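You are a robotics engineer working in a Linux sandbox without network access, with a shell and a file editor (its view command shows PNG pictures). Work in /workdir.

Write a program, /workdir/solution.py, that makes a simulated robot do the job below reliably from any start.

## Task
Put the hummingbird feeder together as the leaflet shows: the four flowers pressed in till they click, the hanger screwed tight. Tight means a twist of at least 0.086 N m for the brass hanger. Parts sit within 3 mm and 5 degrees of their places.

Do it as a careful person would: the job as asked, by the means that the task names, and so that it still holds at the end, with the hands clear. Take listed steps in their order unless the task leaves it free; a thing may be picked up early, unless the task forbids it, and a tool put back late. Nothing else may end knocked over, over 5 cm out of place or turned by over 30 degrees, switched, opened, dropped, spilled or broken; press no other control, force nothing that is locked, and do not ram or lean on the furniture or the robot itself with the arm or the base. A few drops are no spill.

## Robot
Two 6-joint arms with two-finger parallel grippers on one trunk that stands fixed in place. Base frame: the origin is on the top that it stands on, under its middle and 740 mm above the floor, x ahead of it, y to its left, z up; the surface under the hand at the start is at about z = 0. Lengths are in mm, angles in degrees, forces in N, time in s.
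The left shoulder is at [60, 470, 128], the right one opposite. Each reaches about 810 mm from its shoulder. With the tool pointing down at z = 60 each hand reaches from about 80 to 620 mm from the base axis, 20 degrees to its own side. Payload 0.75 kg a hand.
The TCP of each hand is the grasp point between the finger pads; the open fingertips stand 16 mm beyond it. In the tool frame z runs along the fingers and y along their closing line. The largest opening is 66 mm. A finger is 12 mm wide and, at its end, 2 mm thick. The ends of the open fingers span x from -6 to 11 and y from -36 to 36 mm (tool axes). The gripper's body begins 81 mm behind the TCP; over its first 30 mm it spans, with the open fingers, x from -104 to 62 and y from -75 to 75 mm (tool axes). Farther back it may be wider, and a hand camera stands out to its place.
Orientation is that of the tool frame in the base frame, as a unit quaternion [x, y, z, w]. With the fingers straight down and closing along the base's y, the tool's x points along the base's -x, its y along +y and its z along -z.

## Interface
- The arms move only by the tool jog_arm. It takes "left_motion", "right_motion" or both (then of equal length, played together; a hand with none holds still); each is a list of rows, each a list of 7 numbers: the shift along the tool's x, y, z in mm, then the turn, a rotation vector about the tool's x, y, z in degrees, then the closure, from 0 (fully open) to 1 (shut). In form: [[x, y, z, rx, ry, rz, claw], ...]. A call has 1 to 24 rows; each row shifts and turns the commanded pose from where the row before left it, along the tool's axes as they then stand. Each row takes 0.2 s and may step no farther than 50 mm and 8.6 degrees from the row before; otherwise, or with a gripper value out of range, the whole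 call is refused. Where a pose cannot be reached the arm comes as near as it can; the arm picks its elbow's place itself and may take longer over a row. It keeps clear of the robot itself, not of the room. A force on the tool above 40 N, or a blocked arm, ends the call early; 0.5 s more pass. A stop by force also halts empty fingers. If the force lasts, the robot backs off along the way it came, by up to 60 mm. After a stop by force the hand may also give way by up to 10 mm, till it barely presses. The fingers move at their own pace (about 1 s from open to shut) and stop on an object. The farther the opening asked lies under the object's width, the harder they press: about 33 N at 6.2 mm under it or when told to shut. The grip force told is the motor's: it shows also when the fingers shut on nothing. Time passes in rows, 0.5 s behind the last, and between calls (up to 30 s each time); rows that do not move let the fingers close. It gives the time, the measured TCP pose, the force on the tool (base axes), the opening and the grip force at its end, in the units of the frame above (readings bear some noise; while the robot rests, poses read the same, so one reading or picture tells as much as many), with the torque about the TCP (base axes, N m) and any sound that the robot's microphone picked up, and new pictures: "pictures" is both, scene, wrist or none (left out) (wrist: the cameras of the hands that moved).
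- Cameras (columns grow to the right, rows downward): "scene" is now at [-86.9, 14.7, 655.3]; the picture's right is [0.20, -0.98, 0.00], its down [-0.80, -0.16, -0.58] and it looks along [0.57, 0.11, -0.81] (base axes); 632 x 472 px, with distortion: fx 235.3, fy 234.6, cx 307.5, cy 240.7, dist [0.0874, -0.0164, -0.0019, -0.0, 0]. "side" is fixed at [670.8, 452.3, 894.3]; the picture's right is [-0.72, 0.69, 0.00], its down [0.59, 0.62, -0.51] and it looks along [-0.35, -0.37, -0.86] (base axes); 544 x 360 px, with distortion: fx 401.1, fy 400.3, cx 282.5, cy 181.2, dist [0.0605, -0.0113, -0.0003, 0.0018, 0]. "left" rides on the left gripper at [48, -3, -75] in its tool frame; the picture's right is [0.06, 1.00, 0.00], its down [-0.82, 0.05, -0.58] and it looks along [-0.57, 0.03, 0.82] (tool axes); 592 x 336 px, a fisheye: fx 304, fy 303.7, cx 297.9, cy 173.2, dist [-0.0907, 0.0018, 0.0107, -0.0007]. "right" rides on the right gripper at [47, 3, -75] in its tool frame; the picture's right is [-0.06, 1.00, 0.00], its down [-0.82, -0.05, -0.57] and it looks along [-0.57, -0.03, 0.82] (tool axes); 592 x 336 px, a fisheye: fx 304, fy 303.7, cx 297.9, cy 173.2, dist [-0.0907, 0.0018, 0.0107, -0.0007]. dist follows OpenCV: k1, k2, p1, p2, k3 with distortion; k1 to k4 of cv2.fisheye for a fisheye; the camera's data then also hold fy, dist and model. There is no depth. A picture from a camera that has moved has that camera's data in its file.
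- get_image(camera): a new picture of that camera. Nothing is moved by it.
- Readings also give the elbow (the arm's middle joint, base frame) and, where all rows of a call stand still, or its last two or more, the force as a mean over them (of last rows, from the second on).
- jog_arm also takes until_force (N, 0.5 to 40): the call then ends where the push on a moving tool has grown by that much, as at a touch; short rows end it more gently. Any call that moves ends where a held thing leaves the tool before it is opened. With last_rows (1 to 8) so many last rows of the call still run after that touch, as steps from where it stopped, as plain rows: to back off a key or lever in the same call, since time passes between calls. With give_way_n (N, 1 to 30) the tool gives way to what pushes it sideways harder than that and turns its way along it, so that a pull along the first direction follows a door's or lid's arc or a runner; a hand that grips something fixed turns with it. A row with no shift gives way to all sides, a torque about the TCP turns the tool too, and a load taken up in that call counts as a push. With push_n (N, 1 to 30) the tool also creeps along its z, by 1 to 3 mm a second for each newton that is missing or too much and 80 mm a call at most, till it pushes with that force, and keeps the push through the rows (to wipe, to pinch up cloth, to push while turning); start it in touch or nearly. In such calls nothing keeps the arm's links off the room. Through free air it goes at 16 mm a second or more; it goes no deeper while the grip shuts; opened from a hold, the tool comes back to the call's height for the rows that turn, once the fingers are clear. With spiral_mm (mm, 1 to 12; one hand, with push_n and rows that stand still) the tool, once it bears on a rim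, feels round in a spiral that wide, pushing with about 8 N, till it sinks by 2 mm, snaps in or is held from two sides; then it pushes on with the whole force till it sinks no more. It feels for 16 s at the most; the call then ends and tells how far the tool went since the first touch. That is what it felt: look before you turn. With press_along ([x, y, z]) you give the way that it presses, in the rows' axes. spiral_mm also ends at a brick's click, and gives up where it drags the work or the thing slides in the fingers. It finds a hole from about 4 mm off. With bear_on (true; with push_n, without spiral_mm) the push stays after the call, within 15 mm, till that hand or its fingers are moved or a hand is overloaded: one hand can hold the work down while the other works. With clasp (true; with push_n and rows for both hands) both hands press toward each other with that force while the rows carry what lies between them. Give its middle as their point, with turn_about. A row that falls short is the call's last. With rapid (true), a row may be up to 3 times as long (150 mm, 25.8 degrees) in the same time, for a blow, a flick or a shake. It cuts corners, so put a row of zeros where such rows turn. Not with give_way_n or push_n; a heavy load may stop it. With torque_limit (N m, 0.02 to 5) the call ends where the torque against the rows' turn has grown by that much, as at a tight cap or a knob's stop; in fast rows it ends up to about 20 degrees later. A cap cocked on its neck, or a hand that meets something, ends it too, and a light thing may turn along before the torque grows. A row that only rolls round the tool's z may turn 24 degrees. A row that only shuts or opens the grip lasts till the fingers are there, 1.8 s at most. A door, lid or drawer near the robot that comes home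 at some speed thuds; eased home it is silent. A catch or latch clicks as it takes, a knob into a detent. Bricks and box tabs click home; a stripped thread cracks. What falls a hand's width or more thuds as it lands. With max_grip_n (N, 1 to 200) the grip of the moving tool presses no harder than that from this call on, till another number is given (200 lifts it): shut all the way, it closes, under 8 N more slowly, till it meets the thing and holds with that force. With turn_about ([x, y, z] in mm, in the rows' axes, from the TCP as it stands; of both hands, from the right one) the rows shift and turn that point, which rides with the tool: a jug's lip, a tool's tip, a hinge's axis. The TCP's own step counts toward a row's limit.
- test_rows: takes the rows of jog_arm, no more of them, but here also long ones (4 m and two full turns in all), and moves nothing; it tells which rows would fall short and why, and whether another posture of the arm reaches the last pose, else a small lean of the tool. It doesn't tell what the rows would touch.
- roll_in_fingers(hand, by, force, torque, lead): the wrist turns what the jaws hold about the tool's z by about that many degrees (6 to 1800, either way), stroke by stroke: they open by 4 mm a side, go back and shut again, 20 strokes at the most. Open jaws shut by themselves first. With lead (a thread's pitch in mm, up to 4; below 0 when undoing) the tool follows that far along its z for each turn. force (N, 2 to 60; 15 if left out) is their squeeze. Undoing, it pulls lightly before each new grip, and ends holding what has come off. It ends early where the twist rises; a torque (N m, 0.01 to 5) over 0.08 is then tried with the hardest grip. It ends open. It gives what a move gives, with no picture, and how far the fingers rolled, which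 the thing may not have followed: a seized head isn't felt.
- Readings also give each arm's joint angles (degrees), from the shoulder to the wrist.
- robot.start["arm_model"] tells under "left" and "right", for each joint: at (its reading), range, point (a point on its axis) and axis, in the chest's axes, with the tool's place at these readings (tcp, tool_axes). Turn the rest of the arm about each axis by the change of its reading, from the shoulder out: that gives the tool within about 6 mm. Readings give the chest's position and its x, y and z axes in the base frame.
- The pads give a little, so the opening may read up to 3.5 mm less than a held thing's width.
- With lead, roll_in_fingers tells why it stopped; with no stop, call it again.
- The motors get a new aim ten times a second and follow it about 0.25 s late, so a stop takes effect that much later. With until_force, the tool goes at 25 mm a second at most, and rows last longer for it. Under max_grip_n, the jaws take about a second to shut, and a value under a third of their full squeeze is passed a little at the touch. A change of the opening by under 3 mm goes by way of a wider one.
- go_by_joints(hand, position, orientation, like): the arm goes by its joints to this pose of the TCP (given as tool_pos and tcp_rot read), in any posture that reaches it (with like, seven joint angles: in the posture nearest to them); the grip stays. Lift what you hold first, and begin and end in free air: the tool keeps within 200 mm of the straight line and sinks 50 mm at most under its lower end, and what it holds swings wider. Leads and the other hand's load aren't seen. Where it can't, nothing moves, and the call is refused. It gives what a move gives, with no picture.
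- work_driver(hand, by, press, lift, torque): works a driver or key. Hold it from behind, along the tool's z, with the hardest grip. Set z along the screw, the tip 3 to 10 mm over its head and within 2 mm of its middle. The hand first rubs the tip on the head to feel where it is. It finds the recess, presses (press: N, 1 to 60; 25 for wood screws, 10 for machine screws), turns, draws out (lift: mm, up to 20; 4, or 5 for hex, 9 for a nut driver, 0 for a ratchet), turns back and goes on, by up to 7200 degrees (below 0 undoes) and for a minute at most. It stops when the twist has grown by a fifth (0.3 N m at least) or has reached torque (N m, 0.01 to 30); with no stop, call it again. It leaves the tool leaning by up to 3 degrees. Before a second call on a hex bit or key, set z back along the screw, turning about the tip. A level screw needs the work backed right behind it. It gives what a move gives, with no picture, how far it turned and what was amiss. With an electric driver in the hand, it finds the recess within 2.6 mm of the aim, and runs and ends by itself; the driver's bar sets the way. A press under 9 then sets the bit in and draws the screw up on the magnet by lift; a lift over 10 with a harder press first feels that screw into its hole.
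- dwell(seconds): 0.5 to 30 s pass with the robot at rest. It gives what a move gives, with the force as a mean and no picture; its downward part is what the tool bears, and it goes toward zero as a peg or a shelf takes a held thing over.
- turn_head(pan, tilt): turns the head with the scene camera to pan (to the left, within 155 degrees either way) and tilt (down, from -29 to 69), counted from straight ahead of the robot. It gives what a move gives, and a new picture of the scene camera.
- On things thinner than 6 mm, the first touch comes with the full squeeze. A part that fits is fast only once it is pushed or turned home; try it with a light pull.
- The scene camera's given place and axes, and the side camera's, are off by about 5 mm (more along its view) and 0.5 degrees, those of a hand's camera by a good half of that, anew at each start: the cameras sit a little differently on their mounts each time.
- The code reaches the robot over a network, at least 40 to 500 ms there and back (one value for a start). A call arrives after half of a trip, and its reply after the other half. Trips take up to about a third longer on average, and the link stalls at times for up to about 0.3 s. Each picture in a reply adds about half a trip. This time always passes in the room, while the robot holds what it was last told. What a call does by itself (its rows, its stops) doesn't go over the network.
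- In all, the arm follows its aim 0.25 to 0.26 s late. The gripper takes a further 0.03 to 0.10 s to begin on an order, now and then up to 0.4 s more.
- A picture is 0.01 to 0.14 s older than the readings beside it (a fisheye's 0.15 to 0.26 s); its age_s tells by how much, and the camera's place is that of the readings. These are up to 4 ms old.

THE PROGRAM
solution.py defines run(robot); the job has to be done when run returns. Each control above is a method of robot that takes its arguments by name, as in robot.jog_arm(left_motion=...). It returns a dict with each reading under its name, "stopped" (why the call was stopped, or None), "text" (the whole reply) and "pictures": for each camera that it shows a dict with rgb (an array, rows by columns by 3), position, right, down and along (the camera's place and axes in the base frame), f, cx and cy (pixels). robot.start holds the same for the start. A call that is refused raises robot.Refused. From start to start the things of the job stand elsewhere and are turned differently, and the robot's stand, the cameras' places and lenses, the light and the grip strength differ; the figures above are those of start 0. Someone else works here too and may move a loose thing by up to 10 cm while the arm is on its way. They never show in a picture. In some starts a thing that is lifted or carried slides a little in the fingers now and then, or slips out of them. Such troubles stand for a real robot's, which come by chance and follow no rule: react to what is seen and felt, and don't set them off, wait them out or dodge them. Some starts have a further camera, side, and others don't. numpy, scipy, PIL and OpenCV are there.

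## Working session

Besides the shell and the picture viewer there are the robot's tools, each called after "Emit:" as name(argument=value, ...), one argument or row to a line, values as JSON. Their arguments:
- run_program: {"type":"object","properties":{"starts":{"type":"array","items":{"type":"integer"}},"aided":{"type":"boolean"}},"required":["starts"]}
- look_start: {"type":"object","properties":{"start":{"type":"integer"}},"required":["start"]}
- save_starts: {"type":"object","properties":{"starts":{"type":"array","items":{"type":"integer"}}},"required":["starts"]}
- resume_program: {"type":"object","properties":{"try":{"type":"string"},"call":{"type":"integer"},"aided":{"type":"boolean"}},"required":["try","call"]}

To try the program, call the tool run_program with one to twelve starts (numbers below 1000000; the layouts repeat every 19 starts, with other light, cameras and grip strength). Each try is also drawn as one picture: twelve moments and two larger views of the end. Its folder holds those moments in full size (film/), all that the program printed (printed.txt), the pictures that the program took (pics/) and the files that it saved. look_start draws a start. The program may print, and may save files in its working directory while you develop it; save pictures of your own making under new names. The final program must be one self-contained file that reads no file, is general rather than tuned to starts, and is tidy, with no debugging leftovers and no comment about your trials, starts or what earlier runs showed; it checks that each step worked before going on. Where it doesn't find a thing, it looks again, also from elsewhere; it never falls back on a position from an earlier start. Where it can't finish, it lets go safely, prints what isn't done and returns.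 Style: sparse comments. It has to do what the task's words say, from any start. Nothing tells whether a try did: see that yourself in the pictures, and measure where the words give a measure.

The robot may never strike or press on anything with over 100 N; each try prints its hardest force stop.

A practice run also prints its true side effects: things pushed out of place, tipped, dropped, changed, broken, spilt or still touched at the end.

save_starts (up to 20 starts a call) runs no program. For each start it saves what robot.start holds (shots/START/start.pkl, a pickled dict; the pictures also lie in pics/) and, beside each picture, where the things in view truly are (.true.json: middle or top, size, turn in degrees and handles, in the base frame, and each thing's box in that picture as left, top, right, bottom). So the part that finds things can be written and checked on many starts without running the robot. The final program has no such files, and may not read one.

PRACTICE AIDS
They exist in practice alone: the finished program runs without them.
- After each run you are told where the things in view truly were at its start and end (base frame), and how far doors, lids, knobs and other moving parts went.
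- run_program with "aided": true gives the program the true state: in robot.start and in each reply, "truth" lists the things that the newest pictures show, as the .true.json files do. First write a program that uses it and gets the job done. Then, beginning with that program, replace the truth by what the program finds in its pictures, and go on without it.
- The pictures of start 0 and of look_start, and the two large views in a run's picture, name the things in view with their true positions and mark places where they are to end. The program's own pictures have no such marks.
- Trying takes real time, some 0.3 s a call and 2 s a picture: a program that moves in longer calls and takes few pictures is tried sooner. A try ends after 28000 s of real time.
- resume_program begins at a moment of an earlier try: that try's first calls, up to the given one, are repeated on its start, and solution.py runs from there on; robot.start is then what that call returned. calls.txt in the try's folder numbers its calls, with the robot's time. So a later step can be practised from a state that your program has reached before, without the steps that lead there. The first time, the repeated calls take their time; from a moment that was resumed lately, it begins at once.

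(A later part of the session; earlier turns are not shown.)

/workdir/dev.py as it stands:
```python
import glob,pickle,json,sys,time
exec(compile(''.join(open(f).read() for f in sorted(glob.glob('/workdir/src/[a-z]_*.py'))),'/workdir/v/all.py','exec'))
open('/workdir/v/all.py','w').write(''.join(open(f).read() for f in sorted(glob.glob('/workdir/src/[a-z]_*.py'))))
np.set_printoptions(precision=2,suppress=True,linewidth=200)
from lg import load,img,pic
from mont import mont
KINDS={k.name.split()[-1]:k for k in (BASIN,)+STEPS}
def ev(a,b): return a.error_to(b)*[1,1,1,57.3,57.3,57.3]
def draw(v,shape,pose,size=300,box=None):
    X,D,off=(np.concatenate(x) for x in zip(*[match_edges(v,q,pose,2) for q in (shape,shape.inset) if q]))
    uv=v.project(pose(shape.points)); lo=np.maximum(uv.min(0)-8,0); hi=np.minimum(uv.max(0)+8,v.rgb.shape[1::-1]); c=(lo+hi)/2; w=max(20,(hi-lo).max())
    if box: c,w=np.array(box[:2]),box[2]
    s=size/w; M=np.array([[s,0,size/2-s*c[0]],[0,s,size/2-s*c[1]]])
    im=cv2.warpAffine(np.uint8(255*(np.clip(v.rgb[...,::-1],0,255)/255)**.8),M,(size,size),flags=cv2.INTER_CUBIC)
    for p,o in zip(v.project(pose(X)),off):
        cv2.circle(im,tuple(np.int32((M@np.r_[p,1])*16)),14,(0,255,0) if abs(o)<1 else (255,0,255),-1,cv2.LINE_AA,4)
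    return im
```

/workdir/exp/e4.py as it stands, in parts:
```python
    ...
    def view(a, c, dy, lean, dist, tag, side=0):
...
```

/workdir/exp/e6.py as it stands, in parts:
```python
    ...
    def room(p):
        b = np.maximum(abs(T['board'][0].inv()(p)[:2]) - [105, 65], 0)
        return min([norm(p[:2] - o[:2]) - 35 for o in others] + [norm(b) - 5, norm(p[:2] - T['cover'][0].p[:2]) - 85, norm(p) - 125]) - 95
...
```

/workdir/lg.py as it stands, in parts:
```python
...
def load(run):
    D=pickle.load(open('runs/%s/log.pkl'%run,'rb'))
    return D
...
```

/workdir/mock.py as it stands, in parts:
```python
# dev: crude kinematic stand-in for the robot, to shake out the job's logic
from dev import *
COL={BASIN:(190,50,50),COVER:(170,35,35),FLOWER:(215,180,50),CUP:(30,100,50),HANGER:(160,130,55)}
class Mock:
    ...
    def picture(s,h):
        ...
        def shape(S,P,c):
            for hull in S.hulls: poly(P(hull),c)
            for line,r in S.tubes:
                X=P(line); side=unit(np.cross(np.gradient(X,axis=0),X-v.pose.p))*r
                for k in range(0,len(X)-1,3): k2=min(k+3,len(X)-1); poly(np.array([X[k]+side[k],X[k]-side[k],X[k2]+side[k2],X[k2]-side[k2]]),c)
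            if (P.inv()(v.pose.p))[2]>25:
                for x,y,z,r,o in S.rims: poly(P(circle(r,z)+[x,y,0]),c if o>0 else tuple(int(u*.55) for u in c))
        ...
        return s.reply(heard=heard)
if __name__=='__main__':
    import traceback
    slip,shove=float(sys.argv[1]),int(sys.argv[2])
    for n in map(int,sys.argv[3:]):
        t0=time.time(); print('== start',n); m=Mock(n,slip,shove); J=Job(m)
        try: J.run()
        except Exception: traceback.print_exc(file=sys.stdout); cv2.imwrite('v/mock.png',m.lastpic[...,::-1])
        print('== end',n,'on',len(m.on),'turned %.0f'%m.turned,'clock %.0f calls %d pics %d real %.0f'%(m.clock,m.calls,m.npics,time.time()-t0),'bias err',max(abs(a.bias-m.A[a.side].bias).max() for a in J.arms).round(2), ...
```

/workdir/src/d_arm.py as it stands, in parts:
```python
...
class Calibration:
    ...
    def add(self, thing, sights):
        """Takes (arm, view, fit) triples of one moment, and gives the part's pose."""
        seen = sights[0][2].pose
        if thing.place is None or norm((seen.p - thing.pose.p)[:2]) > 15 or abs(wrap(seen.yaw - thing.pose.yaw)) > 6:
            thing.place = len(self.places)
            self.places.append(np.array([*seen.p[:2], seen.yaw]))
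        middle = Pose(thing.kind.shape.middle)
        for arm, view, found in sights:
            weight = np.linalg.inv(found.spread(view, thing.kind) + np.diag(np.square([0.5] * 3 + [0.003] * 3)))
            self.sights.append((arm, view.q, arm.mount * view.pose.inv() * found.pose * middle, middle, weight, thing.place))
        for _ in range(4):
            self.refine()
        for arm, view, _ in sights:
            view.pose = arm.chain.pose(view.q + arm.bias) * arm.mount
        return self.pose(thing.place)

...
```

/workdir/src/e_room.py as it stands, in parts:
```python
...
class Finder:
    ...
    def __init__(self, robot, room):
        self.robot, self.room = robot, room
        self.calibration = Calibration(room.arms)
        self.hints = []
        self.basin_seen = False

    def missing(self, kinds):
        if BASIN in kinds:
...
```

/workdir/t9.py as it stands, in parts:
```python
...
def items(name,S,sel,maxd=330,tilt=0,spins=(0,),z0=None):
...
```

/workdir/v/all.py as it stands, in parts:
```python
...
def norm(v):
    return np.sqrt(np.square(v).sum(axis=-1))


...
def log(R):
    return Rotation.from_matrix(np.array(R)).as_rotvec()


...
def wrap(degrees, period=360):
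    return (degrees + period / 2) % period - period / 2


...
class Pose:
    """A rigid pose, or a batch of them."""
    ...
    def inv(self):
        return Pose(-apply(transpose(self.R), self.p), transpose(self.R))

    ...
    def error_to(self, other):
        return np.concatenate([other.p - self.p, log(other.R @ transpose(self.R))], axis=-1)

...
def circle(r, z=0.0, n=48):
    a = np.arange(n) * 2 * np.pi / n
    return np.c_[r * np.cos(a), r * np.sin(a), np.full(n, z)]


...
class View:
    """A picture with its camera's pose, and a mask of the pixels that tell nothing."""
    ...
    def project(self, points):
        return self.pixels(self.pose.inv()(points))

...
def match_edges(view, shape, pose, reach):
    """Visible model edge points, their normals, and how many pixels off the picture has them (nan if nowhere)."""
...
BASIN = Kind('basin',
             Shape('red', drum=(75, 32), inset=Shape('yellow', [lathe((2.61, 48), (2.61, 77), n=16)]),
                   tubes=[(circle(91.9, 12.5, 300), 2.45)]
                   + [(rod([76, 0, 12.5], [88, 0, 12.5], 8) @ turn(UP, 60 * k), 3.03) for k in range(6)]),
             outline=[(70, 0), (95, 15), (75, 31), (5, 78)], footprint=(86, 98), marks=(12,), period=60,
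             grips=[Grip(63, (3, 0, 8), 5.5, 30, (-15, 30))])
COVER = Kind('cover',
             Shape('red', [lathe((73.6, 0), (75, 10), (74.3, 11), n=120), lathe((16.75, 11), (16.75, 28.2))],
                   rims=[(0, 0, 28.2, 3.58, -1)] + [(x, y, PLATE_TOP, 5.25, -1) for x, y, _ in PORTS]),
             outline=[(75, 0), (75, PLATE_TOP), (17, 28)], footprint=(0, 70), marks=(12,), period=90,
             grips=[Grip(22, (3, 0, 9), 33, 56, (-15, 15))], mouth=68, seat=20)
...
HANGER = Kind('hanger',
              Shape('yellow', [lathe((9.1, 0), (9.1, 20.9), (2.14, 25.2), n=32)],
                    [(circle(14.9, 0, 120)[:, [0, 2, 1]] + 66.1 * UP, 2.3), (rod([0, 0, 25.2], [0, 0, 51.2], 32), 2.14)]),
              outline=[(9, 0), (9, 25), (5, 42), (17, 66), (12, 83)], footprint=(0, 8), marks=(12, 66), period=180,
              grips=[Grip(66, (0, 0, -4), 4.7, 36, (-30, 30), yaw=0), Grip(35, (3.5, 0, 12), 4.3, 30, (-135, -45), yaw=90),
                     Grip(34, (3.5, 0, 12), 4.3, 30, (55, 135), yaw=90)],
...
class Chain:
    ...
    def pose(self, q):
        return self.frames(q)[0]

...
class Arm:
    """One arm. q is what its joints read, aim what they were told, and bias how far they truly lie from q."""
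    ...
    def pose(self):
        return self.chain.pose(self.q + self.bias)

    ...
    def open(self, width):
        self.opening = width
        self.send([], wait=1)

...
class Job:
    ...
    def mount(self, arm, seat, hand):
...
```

```bash
cd /workdir; cat lg.py mont.py; cat > exp/logger.py <<'E'


import pickle, time, traceback, builtins


class Logged:
    def __init__(s, robot, out=None):
        s.robot, s.start, s.Refused, s.log, s.pics, s.arms, s.last = robot, robot.start, robot.Refused, [], [], [], robot.start
        s.out, s.depth, s.seen, s.keep = out or open('notes.txt', 'w'), 0, [], out is None

    def __getattr__(s, name):
        def call(**k):
            r = getattr(s.robot, name)(**k)
            if 'left_tool_pos' in r:
                s.last = {a: b for a, b in r.items() if a not in ('pictures', 'text')}
                s.log.append(dict(call=name, args=k, r=s.last, aim={a.side: a.aim.copy() for a in s.arms}, play={a.side: a.play.copy() for a in s.arms}, trim={a.side: a.trim.copy() for a in s.arms}))
                extra = [l for l in r['text'].split('\n') if l and not l.startswith(('left_', 'right_', 'clock', 'chest', 'head pan', 'left joints allow', 'right joints allow', 'truth'))]
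                if extra and name != 'turn_head': s.say('>>', ' | '.join(extra)[:400])
            else:
                s.log.append(dict(call=name, args=k))
            for h, p in (r.get('pictures') or {}).items():
                pic = {a: b for a, b in p.items() if a != 'rgb'}
                pic['jpg'] = cv2.imencode('.jpg', p['rgb'][..., ::-1], [cv2.IMWRITE_JPEG_QUALITY, 96, cv2.IMWRITE_JPEG_SAMPLING_FACTOR, 0x111111])[1]
                p['n'] = len(s.pics)
                s.pics.append(dict(h=h, pic=pic, truth=r.get('truth'), r=s.last, n=len(s.log), bias={a.side: a.bias.copy() for a in s.arms}, mount={a.side: a.mount.__dict__ for a in s.arms}, fits=[]))
            if r.get('truth'): s.seen = r['truth']
            return r
        return call

    def say(s, *a):
        with np.printoptions(precision=1, suppress=True, linewidth=200):
            print('[%d %.0fs p%d]' % (len(s.log), s.last.get('clock', 0), len(s.pics) - 1) + ' ' * s.depth, *[text(x) for x in a], file=s.out, flush=True)

    def save(s, name='log.pkl'):
        pickle.dump(dict(log=s.log, pics=s.pics, start={a: b for a, b in s.start.items() if a != 'pictures'}), open(name, 'wb'))


def text(x):
    if isinstance(x, (float, np.floating)): return '%.2f' % x
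    if isinstance(x, Arm): return x.side
    if isinstance(x, Kind): return x.name
    if isinstance(x, Thing): return x.kind.name.split()[-1] + text(x.pose)
    if isinstance(x, Pose): return '<%d poses>' % len(x) if x.p.ndim > 1 else '<%.1f %.1f %.1f y%.0f t%.1f>' % (*x.p, x.yaw, x.tilt)
    if isinstance(x, Fit): return 'fit%s %.2f/%d' % (text(x.pose), x.share, x.count)
    if isinstance(x, Grip): return 'grip%.0f' % x.height
    if isinstance(x, View): return 'p%s' % x.n
    if isinstance(x, (list, tuple)): return '(' + ' '.join(text(y) for y in x) + ')'
    if isinstance(x, np.ndarray) and x.size > 8: return '..'
    return str(x)


LOG = [None]


def trace(owner, name, before=True, after=None):
    orig = owner[name] if isinstance(owner, dict) else getattr(owner, name)
    skip = 0 if isinstance(owner, dict) else 1 - (owner is Arm)
    def wrapper(*a, **k):
        L = LOG[0]
        if before: L.say(name, *a[skip:])
        L.depth += 1
        try:
            r = orig(*a, **k)
        except Setback as e:
            if not hasattr(e, 'told'): e.told = L.say('SETBACK', str(e))
            raise
        finally:
            L.depth -= 1
        if after: L.say(name, '->', *after(r, *a))
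        return r
    if isinstance(owner, dict): owner[name] = wrapper
    else: setattr(owner, name, wrapper)


def note_fit(view, kind, found):
    if view.n is not None: LOG[0].pics[view.n]['fits'].append((kind.name.split()[-1], found.pose.__dict__, view.pose.__dict__, found.share, found.count))
    return view, kind, found


def true(thing):
    near = [t for t in LOG[0].seen if thing.kind.name.split()[-1] == t['name'].split()[-1]]
    if not near: return ''
    t = min(near, key=lambda t: norm(np.array(t['centre']) - thing.pose(thing.kind.shape.middle)))
    return 'true', np.array(t['centre']), t['yaw'], t['tilt'], t['foot_top_z'], 'err', thing.pose(thing.kind.shape.middle) - t['centre']


_view_init = View.__init__
def view_init(s, picture):
    _view_init(s, picture); s.n = picture.get('n')
View.__init__ = view_init
for _n in 'advance grasp close_on lift set_down let_go recover put_aside lower_and_let_go mount enter line_up accept resume_screwing screw stroke'.split():
    if hasattr(Job, _n): trace(Job, _n)
trace(Job, 'check_hold', False, lambda r, s, arm, view: (*note_fit(view, arm.held.kind, r), 'in hand', arm.in_hand, 'w', arm.width))
trace(Job, 'measure', False, lambda r, s, arm, thing, anchor: (thing, anchor, 'rel', anchor.pose.inv() * thing.pose, true(thing), true(anchor)))
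trace(Planner, 'plan', False, lambda r, s, thing, *a: (r[0], thing.kind.holds[r[1]], *r[2:]))
trace(Planner, 'basin_spot', False, lambda r, *a: r)
for _n in 'survey inspect forget calibrate'.split(): trace(Finder, _n)
trace(Finder, 'register', False, lambda r, s, thing, sights: (thing, true(thing), *([a.bias for a in s.room.arms] if thing.kind in (BASIN, COVER) else [])))
trace(Room, 'chart', False, lambda r, s, view: ('board', s.board))
trace(Room, 'travel', False, lambda r, s, arm, goal: (arm, goal, 'err', goal.error_to(arm.pose) * [1, 1, 1, 57.3, 57.3, 57.3], arm.q))
trace(Arm, 'line', False, lambda r, s, goal, *a: (s, goal, 'err', goal.error_to(s.pose) * [1, 1, 1, 57.3, 57.3, 57.3], 'F', np.array(LOG[0].last[s.side + '_wrist_force'])))
trace(Arm, 'nudge', False, lambda r, s, point, shift: (s, shift, s.pose(s.in_hand.p) - point - shift))
trace(Arm, 'dip', False, lambda r, s, point, depth: (s, depth, s.pose(s.in_hand.p) - point, 'F', np.array(LOG[0].last[s.side + '_wrist_force'])))
trace(Arm, 'press', False, lambda r, s, force: (s, force, s.pose, 'F', np.array(LOG[0].last[s.side + '_wrist_force']), s.heard))
trace(Arm, 'open', False, lambda r, s, width: (s, width, s.width))
trace(Arm, 'find_fingers', False, lambda r, s: (s, s.mount.p - s.told_mount.p))
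trace(globals(), 'locate', False, lambda r, view, thing, radius: note_fit(view, thing.kind, r))
trace(globals(), 'recognise', False, lambda r, view, kinds, point, supports: (point, note_fit(view, *r) if r else None))
_send = Arm.send
def send(s, aims, wait=2):
    _send(s, aims, wait)
    if s.grip is HANGER.grips[0] and not s.held and s.opening == 0 and len(aims): LOG[0].say('tw', s.q[5], s.twist, s.pose.p, 'F', np.array(LOG[0].last[s.side + '_wrist_force']), s.width)
Arm.send = send


def run(robot, out=None):
    robot = LOG[0] = Logged(robot, out)
    job = Job(robot)
    robot.arms = job.arms
    try:
        job.run()
    except Exception:
        robot.say(traceback.format_exc())
        print(traceback.format_exc()[-600:])
    if out is None: robot.save()
    return job
E
python3 - <<'E'
p='mock.py'; s=open(p).read()
i=s.index("if __name__")
s=s[:i]+'''if __name__=='__main__':
    import dev; exec(open('exp/logger.py').read(),dev.__dict__)
    slip,shove=float(sys.argv[1]),int(sys.argv[2])
    for n in map(int,sys.argv[3:]):
        t0=time.time(); print('== start',n); m=Mock(n,slip,shove); os.makedirs('v/m%d'%n,exist_ok=True); J=dev.run(m,open('v/m%d/notes.txt'%n,'w')); dev.LOG[0].save('v/m%d/log.pkl'%n)
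        print('== end',n,'on',len(m.on),'turned %.0f'%m.turned,'clock %.0f calls %d pics %d real %.0f'%(m.clock,m.calls,m.npics,time.time()-t0),'bias err',max(abs(a.bias-m.A[a.side].bias).max() for a in J.arms).round(2),flush=True)
'''
s=s.replace("from dev import *","from dev import *\nimport os")
open(p,'w').write(s)
E
cat > show.py <<'E'
# dev: show.py <dir> <pic numbers or a-b> : logged pictures with their fits
from dev import *
d=sys.argv[1]; L=pickle.load(open(d+'/log.pkl','rb')); ims=[]; zoom='z' in sys.argv
for a in sys.argv[2:]:
    if a=='z': continue
    for n in (range(int(a.split('-')[0]),int(a.split('-')[1])+1) if '-' in a else [int(a)]):
        e=L['pics'][n]; v=View(pic(e)); im=np.uint8(255*(v.rgb[...,::-1]/255)**.8); im=cv2.resize(im,None,fx=2,fy=2,interpolation=cv2.INTER_CUBIC)
        for name,P,V,share,count in e['fits']:
            v.pose=Pose(**V); P=Pose(**P); S=KINDS[name].shape
            if zoom: z=draw(v,S,P,330); cv2.putText(z,'%d %s %.2f/%d'%(n,name,share,count),(3,14),0,.5,(255,255,255),1); ims.append(z); continue
            X,D,off=match_edges(v,S,P,2)
            for p,o in zip(v.project(P(X)),off): cv2.circle(im,tuple(np.int32((p*2+.5)*16)),18,(0,255,0) if abs(o)<1 else (255,0,255),-1,cv2.LINE_AA,4)
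        if not zoom:
            im=cv2.resize(im,(660,int(660*im.shape[0]/im.shape[1])),interpolation=cv2.INTER_AREA); cv2.putText(im,'%d %s'%(n,e['h']),(3,16),0,.6,(255,255,255),2); ims.append(im)
H=max(i.shape[0] for i in ims); ims=[np.pad(i,((0,H-i.shape[0]),(0,0),(0,0))) for i in ims]; c=min(len(ims),6 if zoom else 3 if len(ims)>4 else 2); ims+=[ims[0]*0]*(-len(ims)%c)
cv2.imwrite('v/s.png',np.vstack([np.hstack(ims[i:i+c]) for i in range(0,len(ims),c)]))
E
export OMP_NUM_THREADS=1; (timeout 500 python3 mock.py 0 0 1 > v/m1.txt 2>&1 &  timeout 500 python3 mock.py 0 0 6 > v/m2.txt 2>&1; wait); tail -n 3 v/m1.txt; head -n 120 v/m1/notes.txt | cut -c1-200
```

```text
import pickle, cv2, numpy as np, sys
from mont import mont
def load(run):
    D=pickle.load(open('runs/%s/log.pkl'%run,'rb'))
    return D
def img(p): return cv2.imdecode(p['pic']['jpg'],1)
def pic(p): return dict(p['pic'],rgb=img(p)[...,::-1])
if __name__=='__main__':
    # lg.py cols scale run:i,j run:k ...   (suffix r = rotate 180)
    ims=[]
    for a in sys.argv[3:]:
        run,ids=a.split(':'); D=load(run)
        for i in ids.split(','):
            im=img(D['pics'][int(i.rstrip('r'))])
            if im.shape[0]==336: im=im[:,46:-46]
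            im=np.uint8(255*(im/255.)**.8)
            if i.endswith('r'): im=im[::-1,::-1]
            im=np.ascontiguousarray(im); cv2.putText(im,run+':'+i,(3,12),0,.4,(0,255,255),1); ims.append(im)
    mont(ims,int(sys.argv[1]),'v/a.png',float(sys.argv[2]))
import sys, cv2, numpy as np
def mont(files, cols, out, scale=1.0, crop=None):
    ims=[]
    for f in files:
        im=cv2.imread(f) if isinstance(f,str) else f
        if crop: im=im[crop[1]:crop[3],crop[0]:crop[2]]
        im=cv2.resize(im,None,fx=scale,fy=scale,interpolation=cv2.INTER_CUBIC if scale>1 else cv2.INTER_AREA)
        if isinstance(f,str): cv2.putText(im,'/'.join(f.split('/')[-3:]).replace('pics/',''),(3,12),0,0.4,(0,255,255),1)
        ims.append(im)
    h=max(i.shape[0] for i in ims); w=max(i.shape[1] for i in ims)
    rows=(len(ims)+cols-1)//cols
    M=np.zeros((rows*h,cols*w,3),np.uint8)
    for k,i in enumerate(ims):
        M[k//cols*h:k//cols*h+i.shape[0],k%cols*w:k%cols*w+i.shape[1]]=i
    cv2.imwrite(out,M)
if __name__=='__main__':
    mont(sys.argv[4:],int(sys.argv[2]),sys.argv[1],float(sys.argv[3]))
Setback: no hanger is to be seen
Not done: hanger
== end 1 on 8 turned 299 clock 1220 calls 437 pics 342 real 73 bias err 0.73
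[0 0s p-1] advance cover
[1 4s p-1]  travel -> left <300.0 470.0 228.0 y180 t180.0> err [ 0.2 -0.3 -0.2 -0.1  0.   0. ] [  0.  -22.5 112.6  -0.1  89.9   0. ]
[3 9s p-1]  travel -> right <300.0 -470.0 228.0 y180 t180.0> err [ 0.1 -0.2 -0.6  0.1  0.   0. ] [ -0.1 -22.5 112.7   0.1  89.8  -0.1]
[5 11s p0]  find_fingers -> left [0. 0. 0.]
[6 11s p1]  find_fingers -> right [0. 0. 0.]
[6 11s p1]  survey None ((basin))
[7 13s p2]   chart -> board <361.4 -179.4 0.0 y90 t0.0>
[7 13s p2]   inspect [342.  78.  12.] (basin)
[8 15s p2]    travel -> left <257.2 197.9 149.1 y126 t155.0> err [-0.1 -0.2  0.2 -0.1 -0.   0. ] [-54.  -17.  126.8  -0.1  45.1   0.3]
[9 15s p3]    recognise -> [366.  69.  12.] (p3 basin fit<365.2 78.2 13.2 y22 t3.5> 0.97/228)
[9 15s p3]    register -> basin<351.1 83.3 0.0 y23 t0.0>  [ 0.   0.3  0.4 -2.4  1.5 -0.8] [0. 0. 0. 0. 0. 0.]
[9 15s p3]  calibrate
[10 17s p3]   travel -> left <256.9 210.4 143.7 y127 t150.0> err [-0.2 -0.4 -0.6  0.   0.1  0. ] [-52.8 -21.3 132.7   2.2  36.4   1.1]
[11 21s p3]   travel -> right <278.3 -59.0 144.6 y-118 t150.0> err [-0.1 -0.4 -0.7 -0.2  0.1  0.1] [ 61.9   4.8 105.6   0.3  39.8  -0.6]
[13 21s p5]   locate -> p4 basin fit<350.6 82.3 -0.1 y23 t0.2> 0.96/234
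[13 21s p5]   locate -> p5 basin fit<347.9 78.8 -3.5 y23 t1.2> 0.96/248
[13 21s p5]   register -> basin<346.7 79.4 0.0 y22 t0.0>  [-0.2  0.4  0.3 -3.   1.6  0.7] [-0.1 -0.3 -0.2  0.9  0.4  0.6]
[14 24s p5]   travel -> left <329.4 247.0 129.5 y96 t145.0> err [-0.2  0.9 -0.3  0.1 -0.1  0. ] [-22.8  -9.1 126.3 -37.1  49.2  83.1]
[15 26s p5]   travel -> right <239.9 -39.6 144.6 y-133 t150.0> err [-0.2 -0.3 -0.9 -0.1  0.   0.1] [ 72.7   6.6 103.9 -18.7  43.4  34.4]
[17 26s p7]   locate -> p6 basin fit<346.1 78.9 -0.2 y22 t0.2> 0.95/221
[17 26s p7]   locate -> p7 basin fit<348.0 79.4 1.1 y22 t0.4> 0.96/234
[17 26s p7]   register -> basin<348.4 79.9 0.0 y22 t0.0>  [ 0.1  0.5  0.2 -3.1  1.5  0.8] [-0.5 -0.1 -0.3  1.5  0.3 -0.2]
[18 29s p7]   travel -> left <262.0 198.7 157.1 y126 t155.0> err [-0.4  0.6 -1.1  0.3  0.3 -0. ] [-53.3 -17.4 125.1   2.9  45.4  -0.4]
[19 32s p7]   travel -> right <356.2 -68.2 158.0 y-88 t155.0> err [-0.5 -0.  -0.4 -0.1  0.1 -0. ] [ 47.2  16.7  85.3  18.5  61.8 -52.3]
[21 32s p9]   locate -> p8 basin fit<348.6 79.7 -0.1 y22 t0.2> 0.97/254
[21 32s p9]   locate -> p9 basin fit<347.8 80.4 0.4 y22 t0.3> 0.98/257
[21 32s p9]   register -> basin<348.6 79.8 0.0 y22 t0.0>  [ 0.1  0.6  0.2 -3.1  1.6  0.8] [-0.5 -0.2 -0.2  1.3  0.2 -0.1]
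[21 32s p9]  survey cover
[22 35s p9]   travel -> left <300.0 470.0 228.0 y180 t180.0> err [-1.   0.1 -0.6  0.   0.4 -0.1] [ -0.1 -23.  112.5   3.1  88.6  -0.7]
[23 39s p9]   travel -> right <300.0 -470.0 228.0 y180 t180.0> err [ 0.2 -0.  -0.3 -0.   0.  -0.1] [  0.5 -22.4 112.8  -1.4  89.7   0.2]
[24 40s p10]   inspect [297. 432.  12.] (cover)
[25 42s p10]    travel -> left <237.3 460.0 147.9 y156 t175.0> err [ 0.6 -0.3  0.4 -0.  -0.2  0. ] [ -1.2 -37.6 137.7   1.   72.9  22.6]
[26 42s p11]    recognise -> [303. 438.  12.] (p11 cover fit<304.2 441.3 1.2 y59 t0.1> 0.79/181)
[26 42s p11]    register -> cover<303.5 441.1 0.0 y59 t0.0>  [ 0.1  0.3  0.4 -3.1  1.4  0.8] [-0.4 -0.1 -0.3  1.3  0.2 -0. ]
[26 42s p11]   inspect [126. 141.  14.] (ant guard cup)
[27 46s p11]    travel -> left <111.9 217.3 143.6 y101 t170.0> err [-0.3 -0.4  0.  -0.2 -0.  -0. ] [-78.5 -23.7 129.7   3.   61.5  -0.5]
[28 46s p12]    recognise -> [129. 141.  14.] (p12 ant guard cup fit<129.7 143.5 1.2 y-1 t0.2> 1.00/150)
[28 46s p12]    register -> cup<129.7 143.5 1.2 y-1 t0.2> 
[28 46s p12]   inspect [ 237. -186.   12.] (flower hanger)
[29 49s p12]    travel -> right <196.9 -253.7 142.9 y-122 t170.0> err [ 0.4  0.3  0.   0.  -0.1 -0. ] [ 58.  -23.5 130.8  -1.3  62.9  -0.4]
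[30 49s p13]    recognise -> [ 243. -177.   12.] (p13 flower fit<238.2 -183.6 1.4 y55 t0.7> 1.00/52)
[30 49s p13]    register -> flower<238.2 -183.6 1.4 y55 t0.7> 
[30 49s p13]    recognise -> [ 243. -102.   12.] (p13 hanger fit<243.1 -99.5 0.4 y125 t0.2> 1.00/102)
[30 49s p13]    register -> hanger<243.1 -99.5 0.4 y125 t0.2> 
[30 49s p13]   inspect [ 498. -219.   12.] (flower hanger)
[31 52s p13]    travel -> right <430.6 -259.7 142.9 y-150 t170.0> err [-0.6  0.1 -0.1 -0.1  0.1  0.1] [30.   8.2 97.  -1.3 65.1 -0.3]
[32 52s p14]    recognise -> [ 480. -273.   16.] (p14 flower fit<476.9 -271.7 1.4 y21 t0.5> 1.00/55)
[32 52s p14]    register -> flower<476.9 -271.7 1.4 y21 t0.5> 
[32 52s p14]    recognise -> [ 501. -216.   16.] (p14 flower fit<496.9 -216.1 1.3 y87 t0.7> 1.00/52)
[32 52s p14]    register -> flower<496.9 -216.1 1.3 y87 t0.7> 
[32 52s p14]   inspect [534. -30.  12.] (flower hanger)
[33 54s p14]    travel -> right <469.4 -92.4 135.5 y-137 t165.0> err [ 0.   0.2  0.6  0.1  0.  -0. ] [43.  31.2 64.  -1.2 69.9 -0.2]
[34 54s p15]    recognise -> [534. -24.  16.] (p15 flower fit<531.1 -26.8 1.1 y49 t0.6> 1.00/51)
[34 54s p15]    register -> flower<531.1 -26.8 1.1 y49 t0.6> 
[34 54s p15]  basin_spot -> [220.  30.   0.] 19.98 115.89
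[34 54s p15]  basin_spot -> [220.  30.   0.] 19.98 115.89
[34 54s p15]  plan -> 0 (grip63 0) <220.0 30.0 0.0 y0 t0.0> <220.8 27.1 71.0 y105 t180.0> True
[34 54s p15]  grasp left basin<348.6 79.8 0.0 y22 t0.0> grip63 <350.4 77.4 71.0 y127 t180.0>
[35 59s p15]   travel -> right <300.0 -470.0 228.0 y180 t180.0> err [-0.3 -0.2  0.2 -0.   0.1  0.1] [  0.4 -22.4 112.8  -1.4  89.9  -0.1]
[36 61s p15]   travel -> left <350.4 77.4 131.0 y127 t180.0> err [ 0.4 -0.3  0.6 -0.1  0.  -0.1] [-53.6  27.   69.1   3.   81.6  -1.1]
[37 61s p16]   locate -> p16 basin fit<348.0 80.0 1.1 y22 t0.1> 1.00/278
[38 64s p16]   line -> left <349.7 77.5 94.1 y127 t180.0> err [ 0.3  0.5 -0.1  0.1  0.1  0.1] F [0 0 0]
[39 64s p17]   locate -> p17 basin fit<348.0 79.9 1.2 y22 t0.1> 1.00/271
[40 66s p17]   line -> left <349.7 77.5 72.2 y127 t180.0> err [ 0.3  0.2 -0.   0.1 -0.   0.2] F [0 0 0]
[40 66s p17]   close_on left basin<348.0 79.9 1.2 y22 t0.0> <349.7 77.5 72.2 y127 t180.0>
[41 66s p18]    locate -> p18 basin fit<347.9 79.9 1.2 y22 t0.1> 1.00/254
[42 67s p18]    open -> left 0 5.50
[42 67s p18]  lift left
[43 69s p18]   line -> left <350.0 77.7 92.2 y127 t179.9> err [-0.4  0.1 -1.5  0.1  0.1 -0.2] F [0. 0. 0.]
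[44 69s p19]  check_hold -> p19 basin fit<347.3 79.9 19.8 y22 t0.1> 1.00/203 in hand <2.9 -0.7 70.9 y105 t179.9> w 5.50
[44 69s p19]  plan -> 0 (grip63 0) <220.0 30.0 0.0 y0 t0.0> <220.8 27.1 71.0 y105 t180.0> True
[44 69s p19]  set_down left <220.0 30.0 0.0 y0 t0.0> <220.8 27.1 71.0 y105 t180.0>
[45 72s p19]   travel -> left <221.4 27.3 90.9 y105 t179.9> err [ 0.3 -0.8  0.6 -0.3 -0.1  0. ] [-70.1  25.1  80.    3.1  72.4   4.2]
[46 72s p20]   check_hold -> p20 basin fit<220.4 28.8 20.6 y-0 t0.3> 1.00/200 in hand <2.9 -0.7 70.9 y105 t179.9> w 5.50
[47 74s p20]   line -> left <221.4 27.3 76.9 y105 t179.9> err [ 0.6 -0.2  0.8 -0.2 -0.1 -0. ] F [0. 0. 0.]
[48 76s p20]   line -> left <221.4 27.3 68.9 y105 t179.9> err [-0.2 -0.   3.3 -0.1 -0.   0.1] F [0.  0.  1.8]
[48 76s p20]   forget basin<219.8 29.8 0.0 y-0 t0.0>
[48 76s p20]   let_go left
[49 77s p20]    press -> left 0 <220.6 29.5 73.0 y105 t179.3> F [0.  0.  2.9] 
[50 78s p20]    open -> left 30 30.00
[51 81s p20]    line -> left <220.7 28.9 113.9 y105 t179.3> err [-0.   0.4 -1.3  0.1  0.1 -0.1] F [0 0 0]
[51 81s p20] advance cover
[51 81s p20]  survey cover
[52 85s p20]   travel -> left <300.0 470.0 228.0 y180 t180.0> err [ 0.4  0.1  0.7  0.1 -0.3 -0. ] [ -0.2 -23.  112.1   3.2  88.4  -0.9]
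[53 86s p21]   inspect [216.  30.  12.] (basin)
[54 89s p21]    travel -> left <168.0 168.8 149.1 y110 t155.0> err [ 0.  -0.7  0.5 -0.2  0.1  0.1] [-70.3 -20.4 129.1   2.9  43.9  -0.6]
[55 89s p22]    recognise -> [219.  30.  12.] (p22 basin fit<219.0 33.1 -0.2 y-0 t0.0> 0.98/240)
[55 89s p22]    register -> basin<346.1 82.6 0.0 y22 t0.0>  [ 0.1 -0.2  0.9 -3.   1.5  0.7] [-0.1  0.1 -0.6  1.3  0.3  0.1]
[55 89s p22]  basin_spot -> [220.  30.   0.] 19.98 117.27
[55 89s p22]  basin_spot -> [220.  30.   0.] 19.98 117.27
[55 89s p22]  plan -> 0 (grip63 0) <220.0 30.0 0.0 y0 t0.0> <220.8 27.1 71.0 y105 t180.0> True
[55 89s p22]  grasp left basin<346.1 82.6 0.0 y22 t0.0> grip63 <347.9 80.2 71.0 y127 t180.0>
[56 92s p22]   travel -> left <347.9 80.2 131.0 y127 t180.0> err [-1.  -0.6 -0.6  0.   0.1 -0.1] [-53.8  26.8  70.1   2.9  81.   -1.2]
[57 92s p23]   locate -> p23 basin fit<346.1 82.6 0.0 y22 t0.0> 0.00/0
[57 92s p23]   forget basin<346.1 82.6 0.0 y22 t0.0>
[57 92s p23]   SETBACK the basin is not where it was
[57 92s p23] recover left
[57 92s p23]  let_go left
[58 94s p23]   open -> left 30 30.00
[59 96s p23]   line -> left <347.0 79.6 175.4 y127 t179.9> err [-1.5  1.7 -1.4  0.7  0.4 -0.1] F [0 0 0]
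[59 96s p23] recover right
[59 96s p23] advance cover
[59 96s p23]  survey cover
[60 100s p23]   travel -> left <300.0 470.0 228.0 y180 t180.0> err [ 0.6 -0.1  0.2 -0.  -0.3  0.1] [ -0.1 -22.4 111.7   3.   88.2  -0.8]
[61 101s p24]   forget basin<346.1 82.6 0.0 y22 t0.0>
[61 101s p24]   inspect [216.  30.  12.] (basin)
[62 105s p24]    travel -> left <168.0 168.8 149.1 y110 t155.0> err [ 0.5  0.1  0.6  0.  -0.1  0. ] [-70.3 -19.9 128.6   2.9  44.2  -0.3]
[63 105s p25]    recognise -> [219.  33.  12.] (p25 basin fit<219.0 35.8 -0.3 y0 t0.0> 0.97/243)
[63 105s p25]    register -> basin<218.9 35.8 0.0 y0 t0.0>  [ 0.1 -0.2  0.9 -3.   1.5  0.7] [-0.1  0.1 -0.6  1.3  0.3  0.1]
[63 105s p25]  basin_spot -> [220.  30.   0.] 19.98 25.18
[63 105s p25]  plan -> 0 (grip22 0) <218.9 35.8 20.0 y0 t0.0> <221.1 33.7 51.0 y135 t180.0> True
[63 105s p25]  grasp left cover<303.5 441.1 0.0 y59 t0.0> grip22 <306.2 442.6 31.0 y-151 t180.0>
[64 110s p25]   travel -> left <306.2 442.6 91.0 y-151 t180.0> err [ 0.6  0.3  0.9  0.  -0.3  0.1] [ -6.5 -14.3 131.7   3.1  60.  -36.3]
[65 110s p26]   locate -> p26 cover fit<301.7 441.1 0.9 y55 t0.2> 1.00/212
[66 112s p26]   line -> left <304.3 442.5 53.9 y-151 t180.0> err [-0.   0.6  0.2  0.   0.1 -0. ] F [0 0 0]
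[67 112s p27]   locate -> p27 cover fit<301.8 441.0 1.0 y55 t0.2> 1.00/239
[68 114s p27]   line -> left <304.5 442.4 32.0 y-151 t180.0> err [ 0.3 -0.1  0.  -0.1 -0.1  0.1] F [0 0 0]
[68 114s p27]   close_on left cover<301.8 441.0 1.0 y55 t0.2> <304.5 442.4 32.0 y-151 t180.0>
[69 114s p28]    locate -> p28 cover fit<301.8 440.9 1.2 y55 t0.2> 1.00/265
[70 116s p28]    open -> left 0 33
```

```bash
cd /workdir; python3 - <<'E'
p='src/d_arm.py'; s=open(p).read()
s=s.replace("""        if thing.place is None or norm((seen.p - thing.pose.p)[:2]) > 15 or abs(wrap(seen.yaw - thing.pose.yaw)) > 6:""","""        if thing.place is None or norm((seen.p - thing.pose.p)[:2]) > 25:""")
open(p,'w').write(s)
p='src/e_room.py'; s=open(p).read()
s=s.replace("""            self.basin_seen = False
        else:
            self.room.loose.remove(thing)""","""            self.basin_seen, self.room.feeder[0].place = False, None
        else:
            self.room.loose.remove(thing)""")
open(p,'w').write(s)
E
grep -n -B14 -A3 -m1 "no room to line" v/m1/notes.txt | cut -c1-200; echo; grep -n -B8 -A2 -m1 "cannot reach" v/m6/notes.txt | cut -c1-200; echo;  grep -n -B34 -m1 "hanger is not where" v/m1/notes.txt | cut -c1-200; echo;  grep -n -B8 -m1 "hanger does not sit" v/m6/notes.txt | cut -c1-200
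```

```text
359-[200 319s p82]   line -> right <478.9 -267.8 50.4 y-174 t175.1> err [-0.6 -0.4 -1.3 -0.1  0.1 -0.1] F [0. 0. 0.]
360-[201 319s p83]  check_hold -> p83 flower fit<476.2 -268.2 19.0 y21 t0.3> 1.00/82 in hand <4.5 0.4 29.8 y165 t175.2> w 27
361-[201 319s p83]  plan -> 1 (grip22 -5) <217.2 82.6 23.0 y0 t0.0> <219.0 79.4 52.2 y120 t175.0> True
362-[201 319s p83]  mount right <217.2 82.6 23.0 y0 t0.0> <219.0 79.4 52.2 y120 t175.0>
363-[202 324s p83]   travel -> right <217.8 80.7 80.0 y120 t175.2> err [ 1.1  0.8  0.3  0.2 -0.2  0. ] [ 75.3  59.2  21.8  -5.  102.2 134.3]
364-[203 329s p83]   travel -> left <142.5 183.4 130.1 y127 t150.0> err [ 0.7 -0.5  0.7 -0.1 -0.1 -0. ] [-83.9 -23.3 136.8  25.8  40.1 -45.4]
365-[203 329s p83]   enter right cover<217.3 34.6 20.0 y-90 t0.0> <-48.0 0.0 12.0 y90 t0.0>
366-[203 329s p83]    line_up right cover<217.3 34.6 20.0 y-90 t0.0> <-48.0 0.0 12.0 y90 t0.0>
367-[205 329s p85]      check_hold -> p84 flower fit<218.4 83.6 50.3 y-45 t0.3> 1.00/82 in hand <4.5 0.4 29.8 y165 t175.2> w 27
368-[205 329s p85]      locate -> p84 flower fit<218.4 83.6 50.3 y-45 t0.3> 1.00/82
369-[205 329s p85]      locate -> p84 cover fit<216.6 33.9 20.2 y-90 t0.4> 0.95/173
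370-[205 329s p85]      locate -> p85 flower fit<220.5 86.6 51.1 y-46 t0.9> 1.00/17
371-[205 329s p85]      locate -> p85 cover fit<219.4 36.1 20.4 y-90 t0.2> 0.95/96
372-[205 329s p85]     measure -> flower<219.8 84.6 50.4 y-45 t0.6> cover<217.9 35.1 20.0 y-90 t0.0> rel <-49.5 2.0 30.4 y45 t0.6>  
373:[205 329s p85]     SETBACK no room to line up the flower
374-[205 329s p85] recover left
375-[205 329s p85] recover right
376-[205 329s p85]  lift right

303-[176 299s p69]   close_on right flower<425.4 -279.9 0.5 y27 t0.4> <420.3 -279.7 29.0 y-3 t165.0>
304-[177 299s p70]    locate -> p70 flower fit<425.3 -280.0 0.2 y27 t0.2> 1.00/120
305-[178 300s p70]    open -> right 0 27
306-[178 300s p70]  lift right
307-[179 302s p70]   line -> right <420.2 -279.9 49.2 y-4 t165.1> err [-0.1  1.1 -0.7  0.1 -0.   0. ] F [0. 0. 0.]
308-[180 302s p71]  check_hold -> p71 flower fit<425.1 -276.8 19.4 y27 t0.4> 1.00/77 in hand <-2.7 -2.3 29.3 y-31 t164.6> w 27
309-[180 302s p71]  plan -> 1 (grip22 15) <233.3 55.1 23.0 y0 t0.0> <233.3 55.9 53.0 y-90 t165.0> True
310-[180 302s p71]  mount right <233.3 55.1 23.0 y0 t0.0> <233.3 55.9 53.0 y-90 t165.0>
311:[180 302s p71]    SETBACK the right arm cannot reach
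312-[180 302s p71] recover left
313-[180 302s p71] recover right

542-[295 470s p125]      check_hold -> p124 hanger fit<216.2 31.0 82.3 y76 t0.3> 0.93/52 in hand <-0.1 0.6 62.9 y180 t179.9> w 4.70
543-[295 470s p125]      locate -> p124 hanger fit<216.2 30.9 82.6 y75 t0.9> 0.98/47
544-[295 470s p125]      locate -> p124 basin fit<216.8 32.8 -0.2 y0 t0.4> 1.00/216
545-[295 470s p125]      locate -> p125 hanger fit<218.3 35.4 82.0 y73 t1.7> 1.00/60
546-[295 470s p125]      locate -> p125 basin fit<220.8 34.4 0.8 y0 t0.3> 0.80/184
547-[295 470s p125]     measure -> hanger<218.3 32.5 81.3 y75 t0.2> basin<218.6 33.7 0.0 y0 t0.0> rel <-0.3 -1.2 81.3 y75 t0.2>  
548-[298 475s p125]     nudge -> right [ 0.4  1.6 -0.3] [-0.4 -0.5  0.3]
549-[299 477s p125]    dip -> right 10.32 [ 0.2  1.2 -7. ] F [0.  0.  1.3]
550-[301 477s p127]     check_hold -> p126 hanger fit<216.4 32.1 75.8 y75 t0.3> 1.00/47 in hand <-0.0 0.6 62.4 y-180 t179.5> w 4.70
551-[301 477s p127]     locate -> p126 hanger fit<216.4 32.1 75.8 y75 t0.3> 1.00/48
552-[301 477s p127]     locate -> p126 basin fit<216.7 32.8 -0.2 y0 t0.3> 1.00/219
553-[301 477s p127]     locate -> p127 hanger fit<219.0 36.2 75.1 y74 t1.0> 0.92/56
554-[301 477s p127]     locate -> p127 basin fit<220.8 34.4 0.8 y0 t0.3> 0.80/183
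555-[301 477s p127]    measure -> hanger<218.5 33.7 74.4 y75 t0.6> basin<218.6 33.7 0.0 y0 t0.0> rel <-0.1 -0.0 74.4 y74 t0.6>  
556-[301 477s p127]   screw right hanger<218.5 33.7 74.4 y75 t0.6>
557-[303 485s p127]    travel -> left <300.0 470.0 228.0 y180 t180.0> err [ 0.1 -0.1 -0.3 -0.   0.   0.1] [ -0.1 -22.3 111.7   3.   88.4  -0.7]
558-[303 485s p127]    stroke right hanger<218.5 33.7 74.4 y75 t0.6> -147.41
559-[304 490s p127]     tw -149.83 0.07 [218.4  35.2 138.2] F [0.  0.  3.2] 4.70
560-[305 492s p127]     tw -120.53 0.04 [218.9  35.3 138.1] F [0.  0.  7.5] 4.70
561-[306 494s p127]     tw -90.54 0.05 [219.1  34.8 138. ] F [0.  0.  9.5] 4.70
562-[307 496s p127]     tw -60.30 0.06 [219.   34.4 137.9] F [ 0.   0.  10.5] 4.70
563-[308 497s p127]     tw -30.38 0.06 [218.4  33.7 138. ] F [ 0.   0.  10.2] 4.70
564-[309 499s p127]     tw -0.28 0.09 [217.9  34.  137.8] F [ 0.   0.  10.3] 4.70
565-[310 501s p127]     tw 29.92 0.12 [217.3  34.4 137.7] F [ 0.   0.  10.7] 4.70
566-[311 503s p127]     tw 59.74 0.09 [217.1  34.7 137.7] F [0.  0.  9.9] 4.70
567-[312 505s p127]     tw 89.90 0.13 [216.8  35.1 137.6] F [0.  0.  9.4] 4.70
568-[313 506s p127]     tw 119.84 0.06 [217.1  35.9 137.5] F [0.  0.  9.4] 4.70
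569-[314 508s p127]     tw 149.79 0.09 [217.6  36.  137.5] F [0.  0.  9.1] 4.70
570-[315 510s p127]     tw 149.68 0.05 [217.5  35.4 140.4] F [0. 0. 0.] 4.70
571-[315 510s p127]    press -> right 0 <217.5 35.4 140.4 y103 t178.9> F [0. 0. 0.] 
572-[316 511s p127]    open -> right 50 50.00
573-[317 514s p127]    close_on right hanger<216.0 32.3 73.7 y-78 t1.2> <0.0 0.0 0.0 y-78 t180.0>
574-[318 514s p128]     locate -> p128 hanger fit<216.0 32.3 73.7 y-78 t1.2> 0.00/0
575-[318 514s p128]     forget hanger<216.0 32.3 73.7 y-78 t1.2>
576:[318 514s p128]     SETBACK the hanger is not where it was

731-[450 728s p142]     line -> right <218.2 11.3 180.7 y-153 t177.7> err [ 0.   1.3  0.2  0.4 -0.1  0.1] F [0 0 0]
732-[451 733s p142]    travel -> left <128.2 148.5 142.3 y124 t135.0> err [ 0.3  0.   0.8 -0.1  0.   0.2] [-93.8 -22.8 141.8  50.5  32.  -75. ]
733-[451 733s p142]    accept right hanger<218.7 8.2 71.0 y-153 t2.2> basin<219.4 9.9 0.0 y45 t0.0> <0.0 0.0 70.0 y0 t0.0> 2
734-[453 733s p144]      locate -> p143 hanger fit<218.9 7.0 75.8 y-153 t0.8> 0.92/60
735-[453 733s p144]      locate -> p143 basin fit<219.9 7.1 -0.0 y45 t0.3> 1.00/236
736-[453 733s p144]      locate -> p144 hanger fit<222.2 11.4 73.8 y-156 t2.0> 0.94/114
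737-[453 733s p144]      locate -> p144 basin fit<223.6 8.2 1.2 y45 t0.7> 0.94/206
738-[453 733s p144]     measure -> hanger<221.6 8.2 72.6 y-153 t0.3> basin<221.8 7.9 0.0 y45 t0.0> rel <0.1 0.4 72.6 y162 t0.3>  
739:[453 733s p144]     SETBACK the hanger does not sit right
```

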